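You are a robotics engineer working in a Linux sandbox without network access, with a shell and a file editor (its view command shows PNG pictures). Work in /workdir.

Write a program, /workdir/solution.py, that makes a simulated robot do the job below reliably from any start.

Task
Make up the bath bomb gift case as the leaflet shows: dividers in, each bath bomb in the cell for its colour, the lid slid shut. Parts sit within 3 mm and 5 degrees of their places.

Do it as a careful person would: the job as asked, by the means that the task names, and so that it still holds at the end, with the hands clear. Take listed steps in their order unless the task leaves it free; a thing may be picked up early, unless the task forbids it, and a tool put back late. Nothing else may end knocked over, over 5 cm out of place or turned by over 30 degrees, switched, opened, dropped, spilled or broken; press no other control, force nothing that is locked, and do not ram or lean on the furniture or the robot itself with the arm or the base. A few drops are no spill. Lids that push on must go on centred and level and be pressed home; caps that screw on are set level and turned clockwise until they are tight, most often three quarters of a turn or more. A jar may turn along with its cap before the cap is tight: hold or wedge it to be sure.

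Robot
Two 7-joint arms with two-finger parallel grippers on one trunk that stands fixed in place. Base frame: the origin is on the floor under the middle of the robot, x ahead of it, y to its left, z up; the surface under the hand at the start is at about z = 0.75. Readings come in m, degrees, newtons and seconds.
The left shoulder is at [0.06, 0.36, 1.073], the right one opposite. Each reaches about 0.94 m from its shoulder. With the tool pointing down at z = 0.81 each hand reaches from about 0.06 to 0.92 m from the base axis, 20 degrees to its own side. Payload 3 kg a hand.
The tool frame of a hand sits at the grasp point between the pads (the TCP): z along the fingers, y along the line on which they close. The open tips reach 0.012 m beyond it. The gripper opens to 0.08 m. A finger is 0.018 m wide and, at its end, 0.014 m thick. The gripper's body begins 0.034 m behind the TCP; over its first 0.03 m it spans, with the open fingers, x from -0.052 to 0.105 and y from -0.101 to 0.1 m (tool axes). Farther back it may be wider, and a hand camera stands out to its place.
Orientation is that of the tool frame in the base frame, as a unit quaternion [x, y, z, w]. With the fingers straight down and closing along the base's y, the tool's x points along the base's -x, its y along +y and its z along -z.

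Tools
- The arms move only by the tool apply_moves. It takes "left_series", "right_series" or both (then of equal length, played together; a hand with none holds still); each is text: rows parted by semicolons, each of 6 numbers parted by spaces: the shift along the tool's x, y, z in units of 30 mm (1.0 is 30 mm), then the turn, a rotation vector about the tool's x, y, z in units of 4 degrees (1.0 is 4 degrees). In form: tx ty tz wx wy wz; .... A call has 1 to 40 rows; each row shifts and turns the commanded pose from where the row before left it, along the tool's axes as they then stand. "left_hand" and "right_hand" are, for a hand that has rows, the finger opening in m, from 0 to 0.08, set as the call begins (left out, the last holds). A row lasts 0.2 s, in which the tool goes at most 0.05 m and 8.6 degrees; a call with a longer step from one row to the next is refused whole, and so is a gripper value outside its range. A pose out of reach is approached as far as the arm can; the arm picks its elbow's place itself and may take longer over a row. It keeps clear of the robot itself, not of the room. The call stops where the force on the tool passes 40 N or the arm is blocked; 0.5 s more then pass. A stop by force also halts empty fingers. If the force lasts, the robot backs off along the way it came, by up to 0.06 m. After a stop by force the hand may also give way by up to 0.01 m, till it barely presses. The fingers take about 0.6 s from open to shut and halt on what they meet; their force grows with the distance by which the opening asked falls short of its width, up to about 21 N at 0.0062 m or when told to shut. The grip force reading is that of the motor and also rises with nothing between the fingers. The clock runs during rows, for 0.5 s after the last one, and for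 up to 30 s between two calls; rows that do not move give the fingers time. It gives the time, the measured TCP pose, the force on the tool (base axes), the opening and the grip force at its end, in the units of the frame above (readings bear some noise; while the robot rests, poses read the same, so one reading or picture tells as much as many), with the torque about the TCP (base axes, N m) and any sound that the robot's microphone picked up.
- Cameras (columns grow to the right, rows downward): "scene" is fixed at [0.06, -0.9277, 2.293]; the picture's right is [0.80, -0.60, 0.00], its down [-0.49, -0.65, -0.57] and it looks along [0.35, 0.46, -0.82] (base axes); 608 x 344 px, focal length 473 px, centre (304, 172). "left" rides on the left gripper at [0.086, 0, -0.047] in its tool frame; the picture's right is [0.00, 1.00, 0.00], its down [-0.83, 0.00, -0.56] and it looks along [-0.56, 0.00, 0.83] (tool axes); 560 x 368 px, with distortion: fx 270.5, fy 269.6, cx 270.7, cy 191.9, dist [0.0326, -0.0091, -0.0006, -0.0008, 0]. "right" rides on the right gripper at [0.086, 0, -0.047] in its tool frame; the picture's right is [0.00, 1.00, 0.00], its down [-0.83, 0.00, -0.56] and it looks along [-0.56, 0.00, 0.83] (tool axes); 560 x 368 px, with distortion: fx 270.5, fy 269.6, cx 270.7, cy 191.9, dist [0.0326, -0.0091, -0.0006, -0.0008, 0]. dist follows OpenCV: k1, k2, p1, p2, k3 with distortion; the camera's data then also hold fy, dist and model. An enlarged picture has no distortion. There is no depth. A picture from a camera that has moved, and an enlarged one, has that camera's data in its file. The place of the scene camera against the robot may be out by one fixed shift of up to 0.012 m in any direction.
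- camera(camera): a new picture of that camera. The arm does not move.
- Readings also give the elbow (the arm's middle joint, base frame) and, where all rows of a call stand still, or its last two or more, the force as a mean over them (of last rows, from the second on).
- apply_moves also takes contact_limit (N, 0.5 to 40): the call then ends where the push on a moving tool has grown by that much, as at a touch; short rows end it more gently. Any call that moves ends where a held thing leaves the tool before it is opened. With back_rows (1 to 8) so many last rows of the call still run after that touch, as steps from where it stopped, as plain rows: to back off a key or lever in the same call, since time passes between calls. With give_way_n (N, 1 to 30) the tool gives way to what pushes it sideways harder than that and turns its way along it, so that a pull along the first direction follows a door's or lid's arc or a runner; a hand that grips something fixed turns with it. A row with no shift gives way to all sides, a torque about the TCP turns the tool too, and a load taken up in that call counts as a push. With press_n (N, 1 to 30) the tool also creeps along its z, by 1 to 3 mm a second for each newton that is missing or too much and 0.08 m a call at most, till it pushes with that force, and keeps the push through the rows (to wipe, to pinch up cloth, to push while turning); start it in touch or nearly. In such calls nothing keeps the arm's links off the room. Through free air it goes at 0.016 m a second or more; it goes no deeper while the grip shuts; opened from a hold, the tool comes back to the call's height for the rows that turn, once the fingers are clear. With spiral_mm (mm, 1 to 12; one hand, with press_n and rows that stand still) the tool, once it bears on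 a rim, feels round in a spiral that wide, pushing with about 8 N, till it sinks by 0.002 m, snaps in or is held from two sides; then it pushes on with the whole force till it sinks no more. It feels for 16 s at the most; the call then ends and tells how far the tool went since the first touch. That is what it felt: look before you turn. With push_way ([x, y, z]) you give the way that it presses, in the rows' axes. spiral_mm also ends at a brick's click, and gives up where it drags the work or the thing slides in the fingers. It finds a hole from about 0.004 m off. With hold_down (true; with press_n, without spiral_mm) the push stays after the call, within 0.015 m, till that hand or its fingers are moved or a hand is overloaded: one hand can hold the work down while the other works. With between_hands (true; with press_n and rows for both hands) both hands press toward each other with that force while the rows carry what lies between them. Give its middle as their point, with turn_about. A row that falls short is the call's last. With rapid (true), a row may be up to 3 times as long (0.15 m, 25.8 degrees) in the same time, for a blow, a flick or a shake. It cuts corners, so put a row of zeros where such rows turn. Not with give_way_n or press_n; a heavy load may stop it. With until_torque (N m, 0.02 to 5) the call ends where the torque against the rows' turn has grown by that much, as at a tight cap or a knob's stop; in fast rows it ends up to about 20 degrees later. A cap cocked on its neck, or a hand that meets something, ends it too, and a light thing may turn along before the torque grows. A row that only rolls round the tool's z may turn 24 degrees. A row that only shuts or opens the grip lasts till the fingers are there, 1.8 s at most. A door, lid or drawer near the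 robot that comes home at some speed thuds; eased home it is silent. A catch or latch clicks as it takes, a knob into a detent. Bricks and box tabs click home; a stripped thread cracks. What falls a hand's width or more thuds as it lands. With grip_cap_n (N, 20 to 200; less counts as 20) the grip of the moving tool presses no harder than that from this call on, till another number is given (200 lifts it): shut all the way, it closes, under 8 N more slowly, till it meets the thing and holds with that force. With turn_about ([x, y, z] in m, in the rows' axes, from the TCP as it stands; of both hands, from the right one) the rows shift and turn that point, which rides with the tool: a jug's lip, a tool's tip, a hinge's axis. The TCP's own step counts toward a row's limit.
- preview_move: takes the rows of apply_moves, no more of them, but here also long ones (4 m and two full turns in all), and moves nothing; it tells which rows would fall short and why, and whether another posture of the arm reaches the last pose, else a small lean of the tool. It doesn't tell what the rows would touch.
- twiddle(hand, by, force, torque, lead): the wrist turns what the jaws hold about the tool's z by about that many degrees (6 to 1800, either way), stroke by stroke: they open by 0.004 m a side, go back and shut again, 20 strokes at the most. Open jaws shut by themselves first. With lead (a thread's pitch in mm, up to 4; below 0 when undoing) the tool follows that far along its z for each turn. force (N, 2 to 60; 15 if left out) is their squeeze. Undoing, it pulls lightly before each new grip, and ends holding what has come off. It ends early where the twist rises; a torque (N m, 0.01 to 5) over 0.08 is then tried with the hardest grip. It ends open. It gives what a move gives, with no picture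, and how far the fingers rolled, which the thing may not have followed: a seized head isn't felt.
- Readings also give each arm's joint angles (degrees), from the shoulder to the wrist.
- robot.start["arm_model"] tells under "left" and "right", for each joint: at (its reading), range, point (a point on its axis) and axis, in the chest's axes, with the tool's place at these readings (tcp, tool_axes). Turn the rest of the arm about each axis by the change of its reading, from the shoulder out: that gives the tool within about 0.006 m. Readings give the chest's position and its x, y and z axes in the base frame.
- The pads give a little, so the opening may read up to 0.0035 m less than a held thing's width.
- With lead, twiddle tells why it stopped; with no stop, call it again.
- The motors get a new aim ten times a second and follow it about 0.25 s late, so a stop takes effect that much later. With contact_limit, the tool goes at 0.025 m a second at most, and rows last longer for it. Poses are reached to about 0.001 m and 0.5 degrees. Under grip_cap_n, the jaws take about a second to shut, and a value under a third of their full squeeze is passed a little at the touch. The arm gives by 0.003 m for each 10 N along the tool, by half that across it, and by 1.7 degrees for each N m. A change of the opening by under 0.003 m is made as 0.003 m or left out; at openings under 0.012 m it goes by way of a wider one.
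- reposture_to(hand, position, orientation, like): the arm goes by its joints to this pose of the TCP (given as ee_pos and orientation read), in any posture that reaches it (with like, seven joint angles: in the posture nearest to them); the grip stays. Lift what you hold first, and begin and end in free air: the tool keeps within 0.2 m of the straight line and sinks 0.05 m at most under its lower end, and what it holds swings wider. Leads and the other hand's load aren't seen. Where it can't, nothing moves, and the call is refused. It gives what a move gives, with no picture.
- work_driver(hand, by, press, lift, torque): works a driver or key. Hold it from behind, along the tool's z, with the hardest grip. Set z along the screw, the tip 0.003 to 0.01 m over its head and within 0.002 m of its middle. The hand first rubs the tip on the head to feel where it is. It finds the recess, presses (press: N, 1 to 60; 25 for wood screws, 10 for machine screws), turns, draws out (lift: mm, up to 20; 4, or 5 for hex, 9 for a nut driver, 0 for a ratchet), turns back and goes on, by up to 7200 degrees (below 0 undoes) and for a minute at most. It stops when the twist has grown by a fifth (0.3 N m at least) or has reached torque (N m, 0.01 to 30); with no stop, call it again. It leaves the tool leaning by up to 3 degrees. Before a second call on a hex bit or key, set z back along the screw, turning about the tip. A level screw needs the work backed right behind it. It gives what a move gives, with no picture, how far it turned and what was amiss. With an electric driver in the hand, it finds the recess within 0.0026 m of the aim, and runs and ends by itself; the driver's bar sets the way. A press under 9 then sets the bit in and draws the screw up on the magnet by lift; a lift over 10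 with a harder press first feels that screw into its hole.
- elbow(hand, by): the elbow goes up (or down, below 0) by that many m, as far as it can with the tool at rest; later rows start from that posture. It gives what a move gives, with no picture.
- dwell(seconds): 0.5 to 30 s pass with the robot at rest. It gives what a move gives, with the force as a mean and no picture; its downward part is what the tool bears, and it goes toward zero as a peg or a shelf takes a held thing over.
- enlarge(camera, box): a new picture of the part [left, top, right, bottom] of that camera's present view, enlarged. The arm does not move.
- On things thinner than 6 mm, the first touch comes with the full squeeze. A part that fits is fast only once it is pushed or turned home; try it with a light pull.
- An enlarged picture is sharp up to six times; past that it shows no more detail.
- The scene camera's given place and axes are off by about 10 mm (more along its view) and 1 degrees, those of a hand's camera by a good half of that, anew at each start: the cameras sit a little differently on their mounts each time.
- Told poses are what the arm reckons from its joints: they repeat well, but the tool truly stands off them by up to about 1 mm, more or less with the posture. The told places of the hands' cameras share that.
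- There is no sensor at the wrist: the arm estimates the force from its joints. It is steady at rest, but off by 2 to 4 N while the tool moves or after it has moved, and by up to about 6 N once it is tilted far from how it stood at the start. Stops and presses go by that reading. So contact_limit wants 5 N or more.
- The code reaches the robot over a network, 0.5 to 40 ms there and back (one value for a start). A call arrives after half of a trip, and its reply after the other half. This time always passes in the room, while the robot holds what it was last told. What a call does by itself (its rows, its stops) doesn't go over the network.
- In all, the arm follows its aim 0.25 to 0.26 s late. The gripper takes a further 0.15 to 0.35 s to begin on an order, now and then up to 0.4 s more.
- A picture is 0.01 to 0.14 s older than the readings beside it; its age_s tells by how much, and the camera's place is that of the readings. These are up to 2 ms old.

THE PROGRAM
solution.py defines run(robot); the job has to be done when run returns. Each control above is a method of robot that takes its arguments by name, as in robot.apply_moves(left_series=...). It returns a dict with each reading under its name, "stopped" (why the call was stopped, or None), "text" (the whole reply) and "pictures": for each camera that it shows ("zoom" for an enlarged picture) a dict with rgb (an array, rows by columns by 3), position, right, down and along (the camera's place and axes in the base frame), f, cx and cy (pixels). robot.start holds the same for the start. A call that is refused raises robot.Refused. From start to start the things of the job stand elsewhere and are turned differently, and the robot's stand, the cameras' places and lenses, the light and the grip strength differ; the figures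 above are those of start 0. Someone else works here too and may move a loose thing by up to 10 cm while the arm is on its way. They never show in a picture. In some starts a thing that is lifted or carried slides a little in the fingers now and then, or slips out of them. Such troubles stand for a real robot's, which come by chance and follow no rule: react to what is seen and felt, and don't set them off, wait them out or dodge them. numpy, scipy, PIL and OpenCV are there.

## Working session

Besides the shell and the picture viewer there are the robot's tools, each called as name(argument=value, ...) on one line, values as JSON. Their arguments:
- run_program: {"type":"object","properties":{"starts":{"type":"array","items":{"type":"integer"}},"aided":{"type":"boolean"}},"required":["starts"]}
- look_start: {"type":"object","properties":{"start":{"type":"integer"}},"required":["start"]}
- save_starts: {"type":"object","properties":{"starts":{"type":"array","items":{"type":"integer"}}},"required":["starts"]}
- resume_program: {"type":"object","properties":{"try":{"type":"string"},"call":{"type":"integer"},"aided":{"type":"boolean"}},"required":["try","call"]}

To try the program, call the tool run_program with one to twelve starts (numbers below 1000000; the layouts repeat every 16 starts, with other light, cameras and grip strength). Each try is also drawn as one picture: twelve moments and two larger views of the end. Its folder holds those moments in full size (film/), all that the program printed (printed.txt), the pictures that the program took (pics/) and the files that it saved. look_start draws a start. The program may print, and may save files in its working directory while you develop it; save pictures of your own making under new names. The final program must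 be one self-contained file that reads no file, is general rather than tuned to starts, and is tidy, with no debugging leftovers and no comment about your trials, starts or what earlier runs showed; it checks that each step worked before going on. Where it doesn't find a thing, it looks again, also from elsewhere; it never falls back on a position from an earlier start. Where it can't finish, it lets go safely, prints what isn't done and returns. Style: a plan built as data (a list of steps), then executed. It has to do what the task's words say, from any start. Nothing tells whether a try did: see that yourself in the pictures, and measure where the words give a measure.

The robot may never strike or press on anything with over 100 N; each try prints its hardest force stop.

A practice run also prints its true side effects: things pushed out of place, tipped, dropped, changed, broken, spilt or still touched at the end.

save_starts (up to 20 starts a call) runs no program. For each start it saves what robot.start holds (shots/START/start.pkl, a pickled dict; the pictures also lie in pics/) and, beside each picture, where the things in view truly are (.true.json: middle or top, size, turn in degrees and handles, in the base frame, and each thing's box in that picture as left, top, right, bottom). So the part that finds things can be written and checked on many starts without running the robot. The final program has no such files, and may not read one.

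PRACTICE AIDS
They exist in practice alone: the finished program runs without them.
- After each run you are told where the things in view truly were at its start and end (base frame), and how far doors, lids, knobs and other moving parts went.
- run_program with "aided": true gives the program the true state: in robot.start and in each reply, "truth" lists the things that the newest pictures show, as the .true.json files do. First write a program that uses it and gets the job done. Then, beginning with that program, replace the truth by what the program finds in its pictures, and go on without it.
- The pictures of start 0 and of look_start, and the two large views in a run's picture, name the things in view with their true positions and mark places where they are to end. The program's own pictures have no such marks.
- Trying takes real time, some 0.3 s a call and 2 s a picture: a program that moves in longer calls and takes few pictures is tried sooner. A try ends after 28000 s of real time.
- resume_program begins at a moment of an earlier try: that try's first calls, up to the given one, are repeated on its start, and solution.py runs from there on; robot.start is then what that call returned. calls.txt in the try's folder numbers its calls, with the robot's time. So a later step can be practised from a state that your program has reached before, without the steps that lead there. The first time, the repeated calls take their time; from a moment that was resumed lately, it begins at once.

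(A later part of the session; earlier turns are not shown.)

View /workdir/v/a.png

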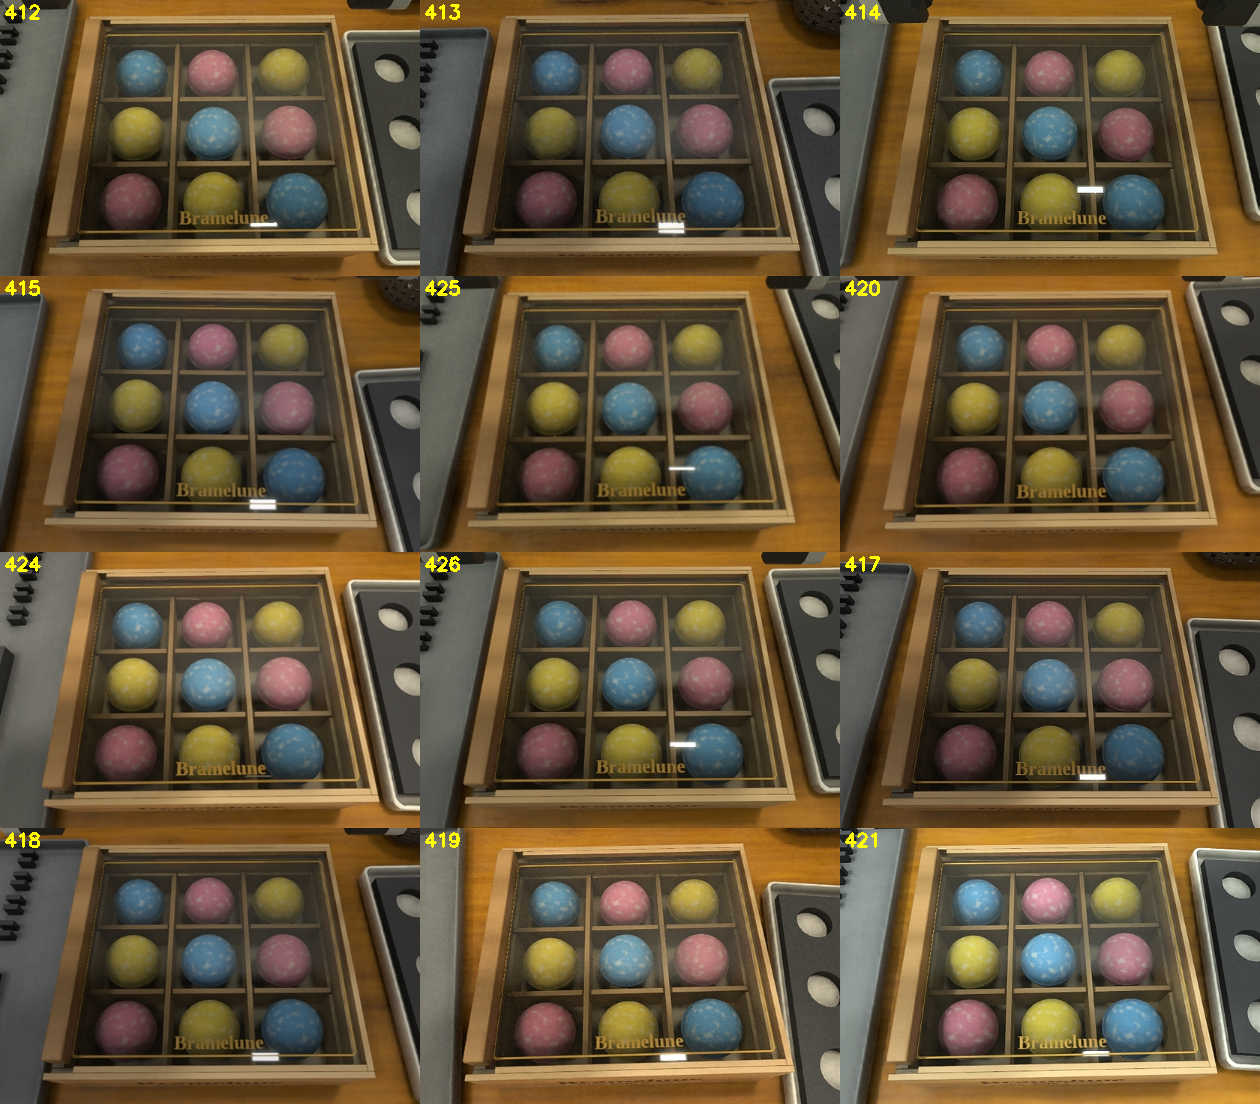

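run_program(starts=[432,422,423,427,438,443,445,441,434,442,446,447])

```text
start 432: the program ran to its end; ended at 527 s after 403 calls; force stops 0; side effects: none; picture: runs/050_start432/film.png
truly, at the start (base frame, m): wooden gift case middle [0.753, -0.115, 0.781], turned -90.0 degrees; long divider middle [0.769, 0.165, 0.77], turned -90.0 degrees; short divider middle [0.825, 0.165, 0.77], turned -90.0 degrees; long divider middle [0.741, 0.165, 0.77], turned -90.0 degrees; short divider middle [0.797, 0.165, 0.77], turned -90.0 degrees; pink bath bomb middle [0.585, -0.283, 0.78], turned -90.0 degrees; pink bath bomb middle [0.584, -0.349, 0.78], turned -90.0 degrees; yellow bath bomb middle [0.584, -0.415, 0.78], turned -90.0 degrees; blue bath bomb middle [0.651, -0.283, 0.78], turned -90.0 degrees; yellow bath bomb middle [0.65, -0.349, 0.78], turned -90.0 degrees; pink bath bomb middle [0.65, -0.415, 0.78], turned -90.0 degrees; blue bath bomb middle [0.717, -0.283, 0.78], turned -90.0 degrees; blue bath bomb middle [0.716, -0.415, 0.78], turned 153.0 degrees; yellow bath bomb middle [0.689, -0.52, 0.772], turned 134.0 degrees; sliding lid middle [0.625, 0.168, 0.782], turned -90.0 degrees; grey kit tray middle [0.685, 0.165, 0.761], turned -90.0 degrees
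truly, at the end (base frame, m): wooden gift case middle [0.664, -0.098, 0.781], turned -90.0 degrees; long divider middle [0.636, -0.097, 0.771], turned -90.0 degrees; short divider middle [0.664, -0.066, 0.771], turned 0.0 degrees; long divider middle [0.693, -0.098, 0.771], turned -90.0 degrees; short divider middle [0.664, -0.129, 0.771], turned 0.0 degrees; pink bath bomb middle [0.722, -0.097, 0.777], turned -120.0 degrees; pink bath bomb middle [0.608, -0.035, 0.777], turned -121.0 degrees; yellow bath bomb middle [0.608, -0.097, 0.777], turned -90.0 degrees; blue bath bomb middle [0.665, -0.098, 0.777], turned -120.0 degrees; yellow bath bomb middle [0.665, -0.035, 0.777], turned -91.0 degrees; pink bath bomb middle [0.664, -0.16, 0.777], turned -61.0 degrees; blue bath bomb middle [0.722, -0.036, 0.777], turned -91.0 degrees; blue bath bomb middle [0.607, -0.16, 0.777], turned 153.0 degrees; yellow bath bomb middle [0.721, -0.159, 0.777], turned 134.0 degrees; sliding lid middle [0.664, -0.096, 0.813], turned -90.0 degrees; white kit tray middle [0.65, -0.349, 0.759], turned -90.0 degrees
bring the case within reach: the left hand met something on its way down

start 422: the program ran to its end; ended at 574 s after 434 calls; force stops 0; side effects: none; picture: runs/050_start422/film.png
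truly, at the start (base frame, m): wooden gift case middle [0.595, -0.041, 0.781], turned -91.0 degrees; long divider middle [0.676, 0.214, 0.77], turned -89.0 degrees; short divider middle [0.732, 0.215, 0.77], turned -89.0 degrees; long divider middle [0.648, 0.214, 0.77], turned -89.0 degrees; short divider middle [0.704, 0.215, 0.77], turned -89.0 degrees; pink bath bomb middle [0.492, -0.226, 0.78], turned -87.0 degrees; pink bath bomb middle [0.495, -0.292, 0.78], turned -87.0 degrees; yellow bath bomb middle [0.499, -0.358, 0.78], turned -87.0 degrees; blue bath bomb middle [0.558, -0.223, 0.78], turned -87.0 degrees; yellow bath bomb middle [0.574, -0.473, 0.772], turned 66.0 degrees; pink bath bomb middle [0.564, -0.355, 0.78], turned -87.0 degrees; blue bath bomb middle [0.624, -0.22, 0.78], turned -87.0 degrees; blue bath bomb middle [0.627, -0.286, 0.78], turned -87.0 degrees; yellow bath bomb middle [0.63, -0.352, 0.78], turned -87.0 degrees; sliding lid middle [0.532, 0.214, 0.782], turned -89.0 degrees; white kit tray middle [0.561, -0.289, 0.759], turned -87.0 degrees
truly, at the end (base frame, m): wooden gift case middle [0.595, -0.041, 0.781], turned -91.0 degrees; long divider middle [0.567, -0.04, 0.771], turned -91.0 degrees; short divider middle [0.596, -0.01, 0.771], turned -1.0 degrees; long divider middle [0.624, -0.042, 0.771], turned -91.0 degrees; short divider middle [0.595, -0.072, 0.771], turned -1.0 degrees; pink bath bomb middle [0.652, -0.042, 0.777], turned -119.0 degrees; pink bath bomb middle [0.542, 0.023, 0.777], turned -59.0 degrees; yellow bath bomb middle [0.539, -0.04, 0.777], turned -89.0 degrees; blue bath bomb middle [0.654, 0.02, 0.777], turned -89.0 degrees; yellow bath bomb middle [0.651, -0.104, 0.777], turned 65.0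 degrees; pink bath bomb middle [0.594, -0.103, 0.777], turned -89.0 degrees; blue bath bomb middle [0.596, -0.041, 0.777], turned -63.0 degrees; blue bath bomb middle [0.537, -0.102, 0.777], turned -64.0 degrees; yellow bath bomb middle [0.597, 0.021, 0.777], turned -89.0 degrees; sliding lid middle [0.595, -0.04, 0.813], turned -91.0 degrees; white kit tray middle [0.561, -0.288, 0.759], turned -87.0 degrees
fit the left short divider: the divider slid in the fingers

start 423: the program ran to its end; ended at 513 s after 379 calls; force stops 0; side effects: none; picture: runs/050_start423/film.png
truly, at the start (base frame, m): wooden gift case middle [0.724, 0.069, 0.781], turned -75.0 degrees; long divider middle [0.767, 0.352, 0.77], turned -87.0 degrees; short divider middle [0.823, 0.355, 0.77], turned -87.0 degrees; long divider middle [0.739, 0.351, 0.77], turned -87.0 degrees; short divider middle [0.795, 0.354, 0.77], turned -87.0 degrees; pink bath bomb middle [0.579, -0.134, 0.78], turned -90.0 degrees; pink bath bomb middle [0.579, -0.2, 0.78], turned -90.0 degrees; yellow bath bomb middle [0.579, -0.266, 0.78], turned -90.0 degrees; blue bath bomb middle [0.645, -0.134, 0.78], turned -90.0 degrees; yellow bath bomb middle [0.645, -0.2, 0.78], turned -90.0 degrees; pink bath bomb middle [0.645, -0.266, 0.78], turned -90.0 degrees; blue bath bomb middle [0.711, -0.134, 0.78], turned -90.0 degrees; blue bath bomb middle [0.689, -0.369, 0.772], turned 100.0 degrees; yellow bath bomb middle [0.711, -0.266, 0.78], turned -90.0 degrees; sliding lid middle [0.623, 0.347, 0.782], turned -87.0 degrees; white kit tray middle [0.645, -0.2, 0.759], turned -90.0 degrees
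truly, at the end (base frame, m): wooden gift case middle [0.635, 0.068, 0.781], turned -89.0 degrees; long divider middle [0.607, 0.068, 0.771], turned -89.0 degrees; short divider middle [0.635, 0.1, 0.771], turned 1.0 degrees; long divider middle [0.664, 0.069, 0.771], turned -89.0 degrees; short divider middle [0.636, 0.037, 0.771], turned 1.0 degrees; pink bath bomb middle [0.692, 0.069, 0.777], turned -119.0 degrees; pink bath bomb middle [0.579, 0.129, 0.777], turned -119.0 degrees; yellow bath bomb middle [0.579, 0.068, 0.777], turned -89.0 degrees; blue bath bomb middle [0.635, 0.068, 0.777], turned -115.0 degrees; yellow bath bomb middle [0.634, 0.131, 0.777], turned -89.0 degrees; pink bath bomb middle [0.636, 0.006, 0.777], turned -54.0 degrees; blue bath bomb middle [0.691, 0.131, 0.777], turned -89.0 degrees; blue bath bomb middle [0.58, 0.004, 0.777], turned 100.0 degrees; yellow bath bomb middle [0.693, 0.006, 0.777], turned -89.0 degrees; sliding lid middle [0.635, 0.07, 0.813], turned -89.0 degrees; grey kit tray middle [0.651, 0.348, 0.761], turned -86.0 degrees

start 427: the program ran to its end; ended at 484 s after 357 calls; force stops 0; side effects: none; picture: runs/050_start427/film.png
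truly, at the start (base frame, m): wooden gift case middle [0.596, 0.107, 0.781], turned -84.0 degrees; long divider middle [0.669, 0.365, 0.77], turned -90.0 degrees; short divider middle [0.725, 0.365, 0.77], turned -90.0 degrees; long divider middle [0.641, 0.365, 0.77], turned -90.0 degrees; short divider middle [0.697, 0.365, 0.77], turned -90.0 degrees; pink bath bomb middle [0.479, -0.084, 0.78], turned -90.0 degrees; pink bath bomb middle [0.479, -0.15, 0.78], turned -90.0 degrees; yellow bath bomb middle [0.479, -0.216, 0.78], turned -90.0 degrees; blue bath bomb middle [0.545, -0.084, 0.78], turned -90.0 degrees; yellow bath bomb middle [0.545, -0.15, 0.78], turned -90.0 degrees; pink bath bomb middle [0.545, -0.216, 0.78], turned -90.0 degrees; blue bath bomb middle [0.611, -0.084, 0.78], turned -90.0 degrees; blue bath bomb middle [0.611, -0.15, 0.78], turned -90.0 degrees; yellow bath bomb middle [0.639, -0.302, 0.772], turned 48.0 degrees; sliding lid middle [0.525, 0.367, 0.782], turned -90.0 degrees; leaflet middle [0.87, 0.2, 0.883], turned -90.0 degrees
truly, at the end (base frame, m): wooden gift case middle [0.595, 0.106, 0.781], turned -84.0 degrees; long divider middle [0.567, 0.103, 0.771], turned -84.0 degrees; short divider middle [0.591, 0.137, 0.771], turned 6.0 degrees; long divider middle [0.623, 0.109, 0.771], turned -84.0 degrees; short divider middle [0.598, 0.075, 0.771], turned 6.0 degrees; pink bath bomb middle [0.651, 0.111, 0.777], turned -115.0 degrees; pink bath bomb middle [0.533, 0.162, 0.777], turned -114.0 degrees; yellow bath bomb middle [0.539, 0.1, 0.777], turned -84.0 degrees; blue bath bomb middle [0.646, 0.174, 0.777], turned -134.0 degrees; yellow bath bomb middle [0.589, 0.168, 0.777], turned -84.0 degrees; pink bath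 bomb middle [0.602, 0.044, 0.777], turned -54.0 degrees; blue bath bomb middle [0.595, 0.106, 0.777], turned -144.0 degrees; blue bath bomb middle [0.545, 0.038, 0.777], turned -84.0 degrees; yellow bath bomb middle [0.658, 0.049, 0.777], turned 54.0 degrees; sliding lid middle [0.595, 0.107, 0.813], turned -84.0 degrees; grey kit tray middle [0.551, 0.365, 0.761], turned -90.0 degrees

start 438: the program ran to its end; ended at 493 s after 375 calls; force stops 0; side effects: none; picture: runs/050_start438/film.png
truly, at the start (base frame, m): wooden gift case middle [0.595, -0.041, 0.781], turned -91.0 degrees; long divider middle [0.676, 0.214, 0.77], turned -89.0 degrees; short divider middle [0.732, 0.215, 0.77], turned -89.0 degrees; long divider middle [0.648, 0.214, 0.77], turned -89.0 degrees; short divider middle [0.704, 0.215, 0.77], turned -89.0 degrees; pink bath bomb middle [0.492, -0.227, 0.78], turned -87.0 degrees; pink bath bomb middle [0.495, -0.292, 0.78], turned -87.0 degrees; yellow bath bomb middle [0.498, -0.358, 0.78], turned -87.0 degrees; blue bath bomb middle [0.558, -0.223, 0.78], turned -87.0 degrees; yellow bath bomb middle [0.573, -0.473, 0.772], turned 66.0 degrees; pink bath bomb middle [0.564, -0.355, 0.78], turned -87.0 degrees; blue bath bomb middle [0.624, -0.22, 0.78], turned -87.0 degrees; blue bath bomb middle [0.627, -0.286, 0.78], turned -87.0 degrees; yellow bath bomb middle [0.63, -0.352, 0.78], turned -87.0 degrees; sliding lid middle [0.532, 0.214, 0.782], turned -89.0 degrees; white kit tray middle [0.561, -0.289, 0.759], turned -87.0 degrees
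truly, at the end (base frame, m): wooden gift case middle [0.595, -0.043, 0.781], turned -92.0 degrees; long divider middle [0.567, -0.042, 0.771], turned -92.0 degrees; short divider middle [0.596, -0.011, 0.771], turned -2.0 degrees; long divider middle [0.624, -0.044, 0.771], turned -92.0 degrees; short divider middle [0.595, -0.074, 0.771], turned -2.0 degrees; pink bath bomb middle [0.652, -0.045, 0.777], turned -64.0 degrees; pink bath bomb middle [0.54, 0.022, 0.777], turned -54.0 degrees; yellow bath bomb middle [0.538, -0.041, 0.777], turned -89.0 degrees; blue bath bomb middle [0.655, 0.018, 0.777], turned -89.0 degrees; yellow bath bomb middle [0.65, -0.105, 0.777], turned 65.0 degrees; pink bath bomb middle [0.594, -0.105, 0.777], turned -84.0 degrees; blue bath bomb middle [0.595, -0.043, 0.777], turned -64.0 degrees; blue bath bomb middle [0.536, -0.103, 0.777], turned -64.0 degrees; yellow bath bomb middle [0.598, 0.019, 0.777], turned -90.0 degrees; sliding lid middle [0.595, -0.041, 0.813], turned -92.0 degrees; white kit tray middle [0.561, -0.288, 0.759], turned -87.0 degrees

start 443: the program ran to its end; ended at 505 s after 381 calls; force stops 0; side effects: none; picture: runs/050_start443/film.png
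truly, at the start (base frame, m): wooden gift case middle [0.596, 0.107, 0.781], turned -84.0 degrees; long divider middle [0.669, 0.365, 0.77], turned -90.0 degrees; short divider middle [0.725, 0.365, 0.77], turned -90.0 degrees; long divider middle [0.641, 0.365, 0.77], turned -90.0 degrees; short divider middle [0.697, 0.365, 0.77], turned -90.0 degrees; pink bath bomb middle [0.479, -0.084, 0.78], turned -90.0 degrees; pink bath bomb middle [0.479, -0.15, 0.78], turned -90.0 degrees; yellow bath bomb middle [0.479, -0.216, 0.78], turned -90.0 degrees; blue bath bomb middle [0.545, -0.084, 0.78], turned -90.0 degrees; yellow bath bomb middle [0.545, -0.15, 0.78], turned -90.0 degrees; pink bath bomb middle [0.545, -0.216, 0.78], turned -90.0 degrees; blue bath bomb middle [0.611, -0.084, 0.78], turned -90.0 degrees; blue bath bomb middle [0.611, -0.15, 0.78], turned -90.0 degrees; yellow bath bomb middle [0.639, -0.302, 0.772], turned 48.0 degrees; sliding lid middle [0.525, 0.367, 0.782], turned -90.0 degrees; leaflet middle [0.87, 0.2, 0.883], turned -90.0 degrees
truly, at the end (base frame, m): wooden gift case middle [0.595, 0.108, 0.781], turned -83.0 degrees; long divider middle [0.567, 0.104, 0.771], turned -83.0 degrees; short divider middle [0.591, 0.139, 0.771], turned 7.0 degrees; long divider middle [0.623, 0.111, 0.771], turned -83.0 degrees; short divider middle [0.599, 0.076, 0.771], turned 7.0 degrees; pink bath bomb middle [0.652, 0.114, 0.777], turned -114.0 degrees; pink bath bomb middle [0.532, 0.164, 0.777], turned -54.0 degrees; yellow bath bomb middle [0.539, 0.1, 0.777], turned -83.0 degrees; blue bath bomb middle [0.644, 0.177, 0.777], turned -128.0 degrees; yellow bath bomb middle [0.588, 0.17, 0.777], turned -83.0 degrees; pink bath bomb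 middle [0.602, 0.046, 0.777], turned -49.0 degrees; blue bath bomb middle [0.595, 0.108, 0.777], turned -108.0 degrees; blue bath bomb middle [0.547, 0.04, 0.777], turned -83.0 degrees; yellow bath bomb middle [0.659, 0.052, 0.777], turned 55.0 degrees; sliding lid middle [0.595, 0.109, 0.813], turned -83.0 degrees; grey kit tray middle [0.551, 0.365, 0.761], turned -89.0 degrees

start 445: the program ran to its end; ended at 494 s after 375 calls; force stops 0; side effects: none; picture: runs/050_start445/film.png
truly, at the start (base frame, m): wooden gift case middle [0.59, 0.109, 0.781], turned -89.0 degrees; long divider middle [0.665, 0.368, 0.77], turned -89.0 degrees; short divider middle [0.721, 0.369, 0.77], turned -89.0 degrees; long divider middle [0.637, 0.367, 0.77], turned -89.0 degrees; short divider middle [0.693, 0.368, 0.77], turned -89.0 degrees; pink bath bomb middle [0.478, -0.07, 0.78], turned -88.0 degrees; pink bath bomb middle [0.48, -0.136, 0.78], turned -88.0 degrees; yellow bath bomb middle [0.482, -0.202, 0.78], turned -88.0 degrees; blue bath bomb middle [0.544, -0.068, 0.78], turned -88.0 degrees; yellow bath bomb middle [0.511, -0.302, 0.772], turned -73.0 degrees; pink bath bomb middle [0.548, -0.2, 0.78], turned -88.0 degrees; blue bath bomb middle [0.61, -0.066, 0.78], turned -88.0 degrees; blue bath bomb middle [0.612, -0.132, 0.78], turned -88.0 degrees; yellow bath bomb middle [0.608, -0.318, 0.772], turned -43.0 degrees; sliding lid middle [0.521, 0.367, 0.782], turned -89.0 degrees; leaflet middle [0.862, 0.211, 0.883], turned -91.0 degrees
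truly, at the end (base frame, m): wooden gift case middle [0.59, 0.109, 0.781], turned -89.0 degrees; long divider middle [0.562, 0.109, 0.771], turned -89.0 degrees; short divider middle [0.59, 0.141, 0.771], turned 1.0 degrees; long divider middle [0.619, 0.11, 0.771], turned -89.0 degrees; short divider middle [0.591, 0.078, 0.771], turned 1.0 degrees; pink bath bomb middle [0.647, 0.111, 0.777], turned -117.0 degrees; pink bath bomb middle [0.534, 0.171, 0.777], turned -57.0 degrees; yellow bath bomb middle [0.59, 0.172, 0.777], turned -87.0 degrees; blue bath bomb middle [0.646, 0.173, 0.777], turned -87.0 degrees; yellow bath bomb middle [0.534, 0.109, 0.777], turned -72.0 degrees; pink bath bomb middle [0.592, 0.047, 0.777], turned -87.0 degrees; blue bath bomb middle [0.591, 0.109, 0.777], turned -62.0 degrees; blue bath bomb middle [0.535, 0.046, 0.777], turned -87.0 degrees; yellow bath bomb middle [0.648, 0.048, 0.777], turned -42.0 degrees; sliding lid middle [0.591, 0.111, 0.813], turned -89.0 degrees; grey kit tray middle [0.546, 0.365, 0.761], turned -89.0 degrees

start 441: the program ran to its end; ended at 516 s after 371 calls; force stops 0; side effects: none; picture: runs/050_start441/film.png
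truly, at the start (base frame, m): wooden gift case middle [0.761, 0.091, 0.781], turned -84.0 degrees; long divider middle [0.815, 0.35, 0.77], turned -92.0 degrees; short divider middle [0.871, 0.348, 0.77], turned -92.0 degrees; long divider middle [0.787, 0.351, 0.77], turned -92.0 degrees; short divider middle [0.843, 0.349, 0.77], turned -92.0 degrees; pink bath bomb middle [0.625, -0.129, 0.78], turned -85.0 degrees; pink bath bomb middle [0.631, -0.195, 0.78], turned -85.0 degrees; yellow bath bomb middle [0.637, -0.261, 0.78], turned -85.0 degrees; blue bath bomb middle [0.691, -0.124, 0.78], turned -85.0 degrees; yellow bath bomb middle [0.697, -0.189, 0.78], turned -85.0 degrees; pink bath bomb middle [0.703, -0.255, 0.78], turned -85.0 degrees; blue bath bomb middle [0.757, -0.118, 0.78], turned -85.0 degrees; blue bath bomb middle [0.763, -0.183, 0.78], turned -85.0 degrees; yellow bath bomb middle [0.708, -0.367, 0.772], turned 83.0 degrees; sliding lid middle [0.671, 0.358, 0.782], turned -92.0 degrees; white kit tray middle [0.697, -0.189, 0.759], turned -85.0 degrees
truly, at the end (base frame, m): wooden gift case middle [0.638, 0.09, 0.781], turned -90.0 degrees; long divider middle [0.61, 0.09, 0.771], turned -90.0 degrees; short divider middle [0.638, 0.121, 0.771], turned 0.0 degrees; long divider middle [0.666, 0.09, 0.771], turned -90.0 degrees; short divider middle [0.638, 0.059, 0.771], turned 0.0 degrees; pink bath bomb middle [0.694, 0.09, 0.777], turned -60.0 degrees; pink bath bomb middle [0.583, 0.153, 0.777], turned -60.0 degrees; yellow bath bomb middle [0.58, 0.09, 0.777], turned -85.0 degrees; blue bath bomb middle [0.637, 0.09, 0.777], turned -65.0 degrees; yellow bath bomb middle [0.639, 0.152, 0.777], turned -85.0 degrees; pink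 bath bomb middle [0.64, 0.028, 0.777], turned -60.0 degrees; blue bath bomb middle [0.695, 0.153, 0.777], turned -65.0 degrees; blue bath bomb middle [0.582, 0.027, 0.777], turned -85.0 degrees; yellow bath bomb middle [0.695, 0.028, 0.777], turned 82.0 degrees; sliding lid middle [0.637, 0.092, 0.813], turned -90.0 degrees; grey kit tray middle [0.695, 0.353, 0.761], turned -92.0 degrees

start 434: the program ran to its end; ended at 524 s after 392 calls; force stops 0; side effects: none; picture: runs/050_start434/film.png
truly, at the start (base frame, m): wooden gift case middle [0.76, 0.016, 0.781], turned -88.0 degrees; long divider middle [0.769, 0.265, 0.77], turned -90.0 degrees; short divider middle [0.825, 0.265, 0.77], turned -90.0 degrees; long divider middle [0.741, 0.265, 0.77], turned -90.0 degrees; short divider middle [0.797, 0.265, 0.77], turned -90.0 degrees; pink bath bomb middle [0.603, -0.179, 0.78], turned -89.0 degrees; pink bath bomb middle [0.605, -0.245, 0.78], turned -89.0 degrees; yellow bath bomb middle [0.606, -0.31, 0.78], turned -89.0 degrees; blue bath bomb middle [0.669, -0.177, 0.78], turned -89.0 degrees; yellow bath bomb middle [0.616, -0.412, 0.772], turned 32.0 degrees; pink bath bomb middle [0.734, -0.409, 0.772], turned -75.0 degrees; blue bath bomb middle [0.735, -0.175, 0.78], turned -89.0 degrees; blue bath bomb middle [0.737, -0.241, 0.78], turned -89.0 degrees; yellow bath bomb middle [0.738, -0.307, 0.78], turned -89.0 degrees; sliding lid middle [0.625, 0.267, 0.782], turned -90.0 degrees; grey kit tray middle [0.685, 0.265, 0.761], turned -90.0 degrees
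truly, at the end (base frame, m): wooden gift case middle [0.667, 0.017, 0.781], turned -90.0 degrees; long divider middle [0.639, 0.017, 0.771], turned -90.0 degrees; short divider middle [0.667, 0.049, 0.771], turned 0.0 degrees; long divider middle [0.695, 0.017, 0.771], turned -90.0 degrees; short divider middle [0.668, -0.014, 0.771], turned 0.0 degrees; pink bath bomb middle [0.724, 0.017, 0.777], turned -128.0 degrees; pink bath bomb middle [0.61, 0.08, 0.777], turned -58.0 degrees; yellow bath bomb middle [0.611, 0.017, 0.777], turned -88.0 degrees; blue bath bomb middle [0.668, 0.017, 0.777], turned -89.0 degrees; yellow bath bomb middle [0.724, -0.045, 0.777], turned 32.0 degrees; pink bath bomb middle [0.668, -0.046, 0.777], turned -75.0 degrees; blue bath bomb middle [0.723, 0.08, 0.777], turned -54.0 degrees; blue bath bomb middle [0.61, -0.046, 0.777], turned -94.0 degrees; yellow bath bomb middle [0.667, 0.08, 0.777], turned -88.0 degrees; sliding lid middle [0.666, 0.018, 0.813], turned -90.0 degrees; grey kit tray middle [0.651, 0.265, 0.761], turned -90.0 degrees

start 442: the program ran to its end; ended at 685 s after 467 calls; force stops 0; side effects: none; picture: runs/050_start442/film.png
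truly, at the start (base frame, m): wooden gift case middle [0.802, -0.096, 0.781], turned -92.0 degrees; long divider middle [0.869, 0.165, 0.77], turned -90.0 degrees; short divider middle [0.925, 0.165, 0.77], turned -90.0 degrees; long divider middle [0.841, 0.165, 0.77], turned -90.0 degrees; short divider middle [0.897, 0.165, 0.77], turned -90.0 degrees; pink bath bomb middle [0.648, -0.281, 0.78], turned -89.0 degrees; pink bath bomb middle [0.649, -0.347, 0.78], turned -89.0 degrees; yellow bath bomb middle [0.651, -0.413, 0.78], turned -89.0 degrees; blue bath bomb middle [0.714, -0.28, 0.78], turned -89.0 degrees; yellow bath bomb middle [0.715, -0.346, 0.78], turned -89.0 degrees; pink bath bomb middle [0.725, -0.493, 0.772], turned -154.0 degrees; blue bath bomb middle [0.78, -0.278, 0.78], turned -89.0 degrees; blue bath bomb middle [0.781, -0.344, 0.78], turned -89.0 degrees; yellow bath bomb middle [0.849, -0.512, 0.772], turned 169.0 degrees; sliding lid middle [0.725, 0.167, 0.782], turned -90.0 degrees; white kit tray middle [0.715, -0.346, 0.759], turned -89.0 degrees
truly, at the end (base frame, m): wooden gift case middle [0.681, -0.259, 0.781], turned -91.0 degrees; long divider middle [0.653, -0.258, 0.771], turned -91.0 degrees; short divider middle [0.682, -0.227, 0.771], turned -1.0 degrees; long divider middle [0.71, -0.259, 0.771], turned -91.0 degrees; short divider middle [0.681, -0.29, 0.771], turned -1.0 degrees; pink bath bomb middle [0.739, -0.257, 0.777], turned -146.0 degrees; pink bath bomb middle [0.626, -0.191, 0.777], turned -58.0 degrees; yellow bath bomb middle [0.625, -0.254, 0.777], turned -90.0 degrees; blue bath bomb middle [0.681, -0.256, 0.777], turned -64.0 degrees; yellow bath bomb middle [0.683, -0.193, 0.777], turned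 -90.0 degrees; pink bath bomb middle [0.68, -0.318, 0.777], turned -156.0 degrees; blue bath bomb middle [0.74, -0.195, 0.777], turned -65.0 degrees; blue bath bomb middle [0.625, -0.317, 0.777], turned -90.0 degrees; yellow bath bomb middle [0.738, -0.319, 0.777], turned 167.0 degrees; sliding lid middle [0.685, -0.097, 0.811], turned -91.0 degrees; white kit tray middle [0.714, -0.47, 0.759], turned -91.0 degrees
fit the left short divider: the divider slid in the fingers
slide the lid shut: the case is not where it was
slide the lid shut: the lid is not seen on the case
slide the lid shut: the case is not where it was
slide the lid shut: the lid is not seen on the case
slide the lid shut: the case is not where it was
Not done: slide the lid shut; push the tray back

start 446: the program ran to its end; ended at 501 s after 375 calls; force stops 0; side effects: none; picture: runs/050_start446/film.png
truly, at the start (base frame, m): wooden gift case middle [0.732, -0.101, 0.781], turned -98.0 degrees; long divider middle [0.766, 0.183, 0.77], turned -88.0 degrees; short divider middle [0.822, 0.184, 0.77], turned -88.0 degrees; long divider middle [0.738, 0.182, 0.77], turned -88.0 degrees; short divider middle [0.794, 0.183, 0.77], turned -88.0 degrees; pink bath bomb middle [0.565, -0.306, 0.78], turned -92.0 degrees; pink bath bomb middle [0.562, -0.372, 0.78], turned -92.0 degrees; yellow bath bomb middle [0.56, -0.438, 0.78], turned -92.0 degrees; blue bath bomb middle [0.631, -0.309, 0.78], turned -92.0 degrees; yellow bath bomb middle [0.667, -0.571, 0.772], turned -166.0 degrees; pink bath bomb middle [0.626, -0.44, 0.78], turned -92.0 degrees; blue bath bomb middle [0.697, -0.311, 0.78], turned -92.0 degrees; blue bath bomb middle [0.694, -0.377, 0.78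], turned -92.0 degrees; yellow bath bomb middle [0.692, -0.443, 0.78], turned -92.0 degrees; sliding lid middle [0.622, 0.181, 0.782], turned -88.0 degrees; white kit tray middle [0.628, -0.374, 0.759], turned -92.0 degrees
truly, at the end (base frame, m): wooden gift case middle [0.684, -0.102, 0.781], turned -90.0 degrees; long divider middle [0.655, -0.102, 0.771], turned -90.0 degrees; short divider middle [0.683, -0.071, 0.771], turned 0.0 degrees; long divider middle [0.712, -0.102, 0.771], turned -90.0 degrees; short divider middle [0.683, -0.133, 0.771], turned 0.0 degrees; pink bath bomb middle [0.741, -0.101, 0.777], turned -62.0 degrees; pink bath bomb middle [0.627, -0.04, 0.777], turned -122.0 degrees; yellow bath bomb middle [0.628, -0.102, 0.777], turned -92.0 degrees; blue bath bomb middle [0.741, -0.039, 0.777], turned -92.0 degrees; yellow bath bomb middle [0.741, -0.164, 0.777], turned -166.0 degrees; pink bath bomb middle [0.684, -0.164, 0.777], turned -92.0 degrees; blue bath bomb middle [0.683, -0.102, 0.777], turned -62.0 degrees; blue bath bomb middle [0.628, -0.165, 0.777], turned -92.0 degrees; yellow bath bomb middle [0.685, -0.039, 0.777], turned -92.0 degrees; sliding lid middle [0.683, -0.1, 0.813], turned -90.0 degrees; white kit tray middle [0.629, -0.369, 0.759], turned -92.0 degrees

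start 447: the program ran to its end; ended at 515 s after 383 calls; force stops 0; side effects: none; picture: runs/050_start447/film.png
truly, at the start (base frame, m): wooden gift case middle [0.71, -0.096, 0.781], turned -93.0 degrees; long divider middle [0.768, 0.198, 0.77], turned -87.0 degrees; short divider middle [0.824, 0.201, 0.77], turned -87.0 degrees; long divider middle [0.74, 0.196, 0.77], turned -87.0 degrees; short divider middle [0.796, 0.199, 0.77], turned -87.0 degrees; pink bath bomb middle [0.562, -0.279, 0.78], turned -86.0 degrees; pink bath bomb middle [0.567, -0.345, 0.78], turned -86.0 degrees; yellow bath bomb middle [0.572, -0.41, 0.78], turned -86.0 degrees; blue bath bomb middle [0.628, -0.274, 0.78], turned -86.0 degrees; yellow bath bomb middle [0.619, -0.503, 0.772], turned 127.0 degrees; pink bath bomb middle [0.638, -0.405, 0.78], turned -86.0 degrees; blue bath bomb middle [0.694, -0.269, 0.78], turned -86.0 degrees; blue bath bomb middle [0.699, -0.334, 0.78], turned -86.0 degrees; yellow bath bomb middle [0.749, -0.509, 0.772], turned -70.0 degrees; sliding lid middle [0.624, 0.191, 0.782], turned -87.0 degrees; grey kit tray middle [0.684, 0.193, 0.761], turned -87.0 degrees
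truly, at the end (base frame, m): wooden gift case middle [0.688, -0.096, 0.781], turned -90.0 degrees; long divider middle [0.66, -0.096, 0.771], turned -90.0 degrees; short divider middle [0.688, -0.064, 0.771], turned 0.0 degrees; long divider middle [0.716, -0.096, 0.771], turned -90.0 degrees; short divider middle [0.688, -0.127, 0.771], turned 0.0 degrees; pink bath bomb middle [0.745, -0.095, 0.777], turned -120.0 degrees; pink bath bomb middle [0.631, -0.033, 0.777], turned -56.0 degrees; yellow bath bomb middle [0.687, -0.033, 0.777], turned -85.0 degrees; blue bath bomb middle [0.744, -0.032, 0.777], turned -85.0 degrees; yellow bath bomb middle [0.631, -0.097, 0.777], turned 127.0 degrees; pink bath bomb middle [0.689, -0.158, 0.777], turned -85.0 degrees; blue bath bomb middle [0.688, -0.096, 0.777], turned -66.0 degrees; blue bath bomb middle [0.631, -0.159, 0.777], turned -86.0 degrees; yellow bath bomb middle [0.745, -0.158, 0.777], turned -69.0 degrees; sliding lid middle [0.687, -0.095, 0.813], turned -90.0 degrees; white kit tray middle [0.634, -0.337, 0.759], turned -86.0 degrees
```

```bash
cd /workdir && ls runs | sed 's/_start.*//' | uniq -c | tr '\n' ' '; echo; for r in runs/00[1-4]_*; do echo $r $(wc -l < $r/solution.py) $(grep -c truth $r/solution.py) $(tail -1 $r/calls.txt); done | head -20
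```

```text
      1 002       1 004       1 005       1 006       1 007       1 008       1 009       8 010       8 011       1 012       1 013       1 014       1 015       8 016       1 017       1 018       1 019       2 020      12 021       8 022       1 023      10 024       6 025       6 026       6 027      12 028       1 029      12 030       1 031       1 032       1 033       1 034       1 035      12 036       1 037       1 038       2 039       1 040       8 041       8 042      12 043      12 044      12 046      10 047      12 048      12 049      12 050 
runs/002_start2 82 2 23 14.9 s camera
runs/004_start10bash: runs/004_start10/solution.py: No such file or directory
grep: runs/004_start10/solution.py: No such file or directory
tail: cannot open 'runs/004_start10/calls.txt' for reading: No such file or directory
```

```bash
cd /workdir; ls runs | tail -15; ls runs/050_start442 runs/050_start442/pics runs/050_start442/film; cat runs/050_start442/printed.txt; wc -l src/*.py
```

```text
049_start424
049_start425
049_start426
050_start422
050_start423
050_start427
050_start432
050_start434
050_start438
050_start441
050_start442
050_start443
050_start445
050_start446
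050_start447
runs/050_start442:
calls.txt
film
film.png
pics
printed.txt
solution.py

runs/050_start442/film:
00_0s.png
01_31s.png
02_60s.png
03_98s.png
04_128s.png
05_161s.png
06_205s.png
07_260s.png
08_323s.png
09_449s.png
10_556s.png
11_685s.png

runs/050_start442/pics:
000_left.json
000_left.png
000_right.json
000_right.png
000_scene.json
000_scene.png
003_zoom.json
003_zoom.png
006_zoom.json
006_zoom.png
008_zoom.json
008_zoom.png
010_zoom.json
010_zoom.png
013_zoom.json
013_zoom.png
015_zoom.json
015_zoom.png
025_zoom.json
025_zoom.png
029_zoom.json
029_zoom.png
032_zoom.json
032_zoom.png
034_zoom.json
034_zoom.png
036_zoom.json
036_zoom.png
040_zoom.json
040_zoom.png
042_zoom.json
042_zoom.png
045_zoom.json
045_zoom.png
047_zoom.json
047_zoom.png
049_zoom.json
049_zoom.png
053_zoom.json
053_zoom.png
059_zoom.json
059_zoom.png
063_zoom.json
063_zoom.png
065_zoom.json
065_zoom.png
069_zoom.json
069_zoom.png
071_zoom.json
071_zoom.png
074_zoom.json
074_zoom.png
075_zoom.json
075_zoom.png
077_zoom.json
077_zoom.png
078_zoom.json
078_zoom.png
079_zoom.json
079_zoom.png
081_zoom.json
081_zoom.png
084_zoom.json
084_zoom.png
086_zoom.json
086_zoom.png
088_zoom.json
088_zoom.png
089_zoom.json
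089_zoom.png
092_zoom.json
092_zoom.png
094_zoom.json
094_zoom.png
096_zoom.json
096_zoom.png
097_zoom.json
097_zoom.png
105_zoom.json
105_zoom.png
108_zoom.json
108_zoom.png
112_zoom.json
112_zoom.png
114_zoom.json
114_zoom.png
118_zoom.json
118_zoom.png
120_zoom.json
120_zoom.png
122_zoom.json
122_zoom.png
123_zoom.json
123_zoom.png
126_zoom.json
126_zoom.png
127_zoom.json
127_zoom.png
128_zoom.json
128_zoom.png
130_zoom.json
130_zoom.png
131_zoom.json
131_zoom.png
133_zoom.json
133_zoom.png
135_zoom.json
135_zoom.png
138_zoom.json
138_zoom.png
139_zoom.json
139_zoom.png
146_zoom.json
146_zoom.png
150_zoom.json
150_zoom.png
153_zoom.json
153_zoom.png
155_zoom.json
155_zoom.png
157_zoom.json
157_zoom.png
161_zoom.json
161_zoom.png
163_zoom.json
163_zoom.png
165_zoom.json
165_zoom.png
166_zoom.json
166_zoom.png
169_zoom.json
169_zoom.png
170_zoom.json
170_zoom.png
171_zoom.json
171_zoom.png
173_zoom.json
173_zoom.png
174_zoom.json
174_zoom.png
176_zoom.json
176_zoom.png
178_zoom.json
178_zoom.png
180_zoom.json
180_zoom.png
182_zoom.json
182_zoom.png
183_zoom.json
183_zoom.png
190_zoom.json
190_zoom.png
194_zoom.json
194_zoom.png
197_zoom.json
197_zoom.png
203_zoom.json
203_zoom.png
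205_zoom.json
205_zoom.png
207_zoom.json
207_zoom.png
211_zoom.json
211_zoom.png
213_zoom.json
213_zoom.png
215_zoom.json
215_zoom.png
217_zoom.json
217_zoom.png
219_zoom.json
219_zoom.png
226_zoom.json
226_zoom.png
228_zoom.json
228_zoom.png
230_zoom.json
230_zoom.png
232_zoom.json
232_zoom.png
235_zoom.json
235_zoom.png
237_zoom.json
237_zoom.png
239_zoom.json
239_zoom.png
242_zoom.json
242_zoom.png
244_zoom.json
244_zoom.png
246_zoom.json
246_zoom.png
252_zoom.json
252_zoom.png
254_zoom.json
254_zoom.png
256_zoom.json
256_zoom.png
257_zoom.json
257_zoom.png
259_zoom.json
259_zoom.png
260_zoom.json
260_zoom.png
261_zoom.json
261_zoom.png
264_zoom.json
264_zoom.png
265_zoom.json
265_zoom.png
267_zoom.json
267_zoom.png
269_zoom.json
269_zoom.png
271_zoom.json
271_zoom.png
273_zoom.json
273_zoom.png
275_zoom.json
275_zoom.png
277_zoom.json
277_zoom.png
279_zoom.json
279_zoom.png
281_zoom.json
281_zoom.png
283_zoom.json
283_zoom.png
286_zoom.json
286_zoom.png
288_zoom.json
288_zoom.png
290_zoom.json
290_zoom.png
292_zoom.json
292_zoom.png
299_zoom.json
299_zoom.png
302_zoom.json
302_zoom.png
304_zoom.json
304_zoom.png
306_zoom.json
306_zoom.png
308_zoom.json
308_zoom.png
314_zoom.json
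314_zoom.png
315_zoom.json
315_zoom.png
317_zoom.json
317_zoom.png
319_zoom.json
319_zoom.png
321_zoom.json
321_zoom.png
325_zoom.json
325_zoom.png
328_zoom.json
328_zoom.png
333_zoom.json
333_zoom.png
334_zoom.json
334_zoom.png
336_zoom.json
336_zoom.png
338_zoom.json
338_zoom.png
343_zoom.json
343_zoom.png
346_zoom.json
346_zoom.png
351_zoom.json
351_zoom.png
352_zoom.json
352_zoom.png
354_zoom.json
354_zoom.png
356_zoom.json
356_zoom.png
358_zoom.json
358_zoom.png
362_zoom.json
362_zoom.png
364_zoom.json
364_zoom.png
370_zoom.json
370_zoom.png
371_zoom.json
371_zoom.png
373_zoom.json
373_zoom.png
375_zoom.json
375_zoom.png
379_zoom.json
379_zoom.png
381_zoom.json
381_zoom.png
387_zoom.json
387_zoom.png
388_zoom.json
388_zoom.png
390_zoom.json
390_zoom.png
394_zoom.json
394_zoom.png
396_zoom.json
396_zoom.png
401_zoom.json
401_zoom.png
402_zoom.json
402_zoom.png
404_zoom.json
404_zoom.png
410_zoom.json
410_zoom.png
412_zoom.json
412_zoom.png
417_zoom.json
417_zoom.png
418_zoom.json
418_zoom.png
420_zoom.json
420_zoom.png
424_zoom.json
424_zoom.png
427_zoom.json
427_zoom.png
432_zoom.json
432_zoom.png
433_zoom.json
433_zoom.png
435_zoom.json
435_zoom.png
437_zoom.json
437_zoom.png
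442_zoom.json
442_zoom.png
444_zoom.json
444_zoom.png
450_zoom.json
450_zoom.png
451_zoom.json
451_zoom.png
453_zoom.json
453_zoom.png
457_zoom.json
457_zoom.png
459_zoom.json
459_zoom.png
462_zoom.json
462_zoom.png
470_zoom.json
470_zoom.png
471_zoom.json
471_zoom.png
473_zoom.json
473_zoom.png
474_zoom.json
474_zoom.png
477_zoom.json
477_zoom.png
478_zoom.json
478_zoom.png
487_zoom.json
487_zoom.png
489_zoom.json
489_zoom.png
491_zoom.json
491_zoom.png
493_zoom.json
493_zoom.png
495_zoom.json
495_zoom.png
498_zoom.json
498_zoom.png
500_zoom.json
500_zoom.png
502_zoom.json
502_zoom.png
504_zoom.json
504_zoom.png
506_zoom.json
506_zoom.png
509_zoom.json
509_zoom.png
511_zoom.json
511_zoom.png
513_zoom.json
513_zoom.png
fit the left short divider: the divider slid in the fingers
slide the lid shut: the case is not where it was
slide the lid shut: the lid is not seen on the case
slide the lid shut: the case is not where it was
slide the lid shut: the lid is not seen on the case
slide the lid shut: the case is not where it was
Not done: slide the lid shut; push the tray back
   88 src/dev_tail.py
  187 src/p0_base.py
  243 src/p1_vision.py
  164 src/p2_arm.py
  626 src/p3_job.py
   49 src/p4_plan.py
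 1357 total
```

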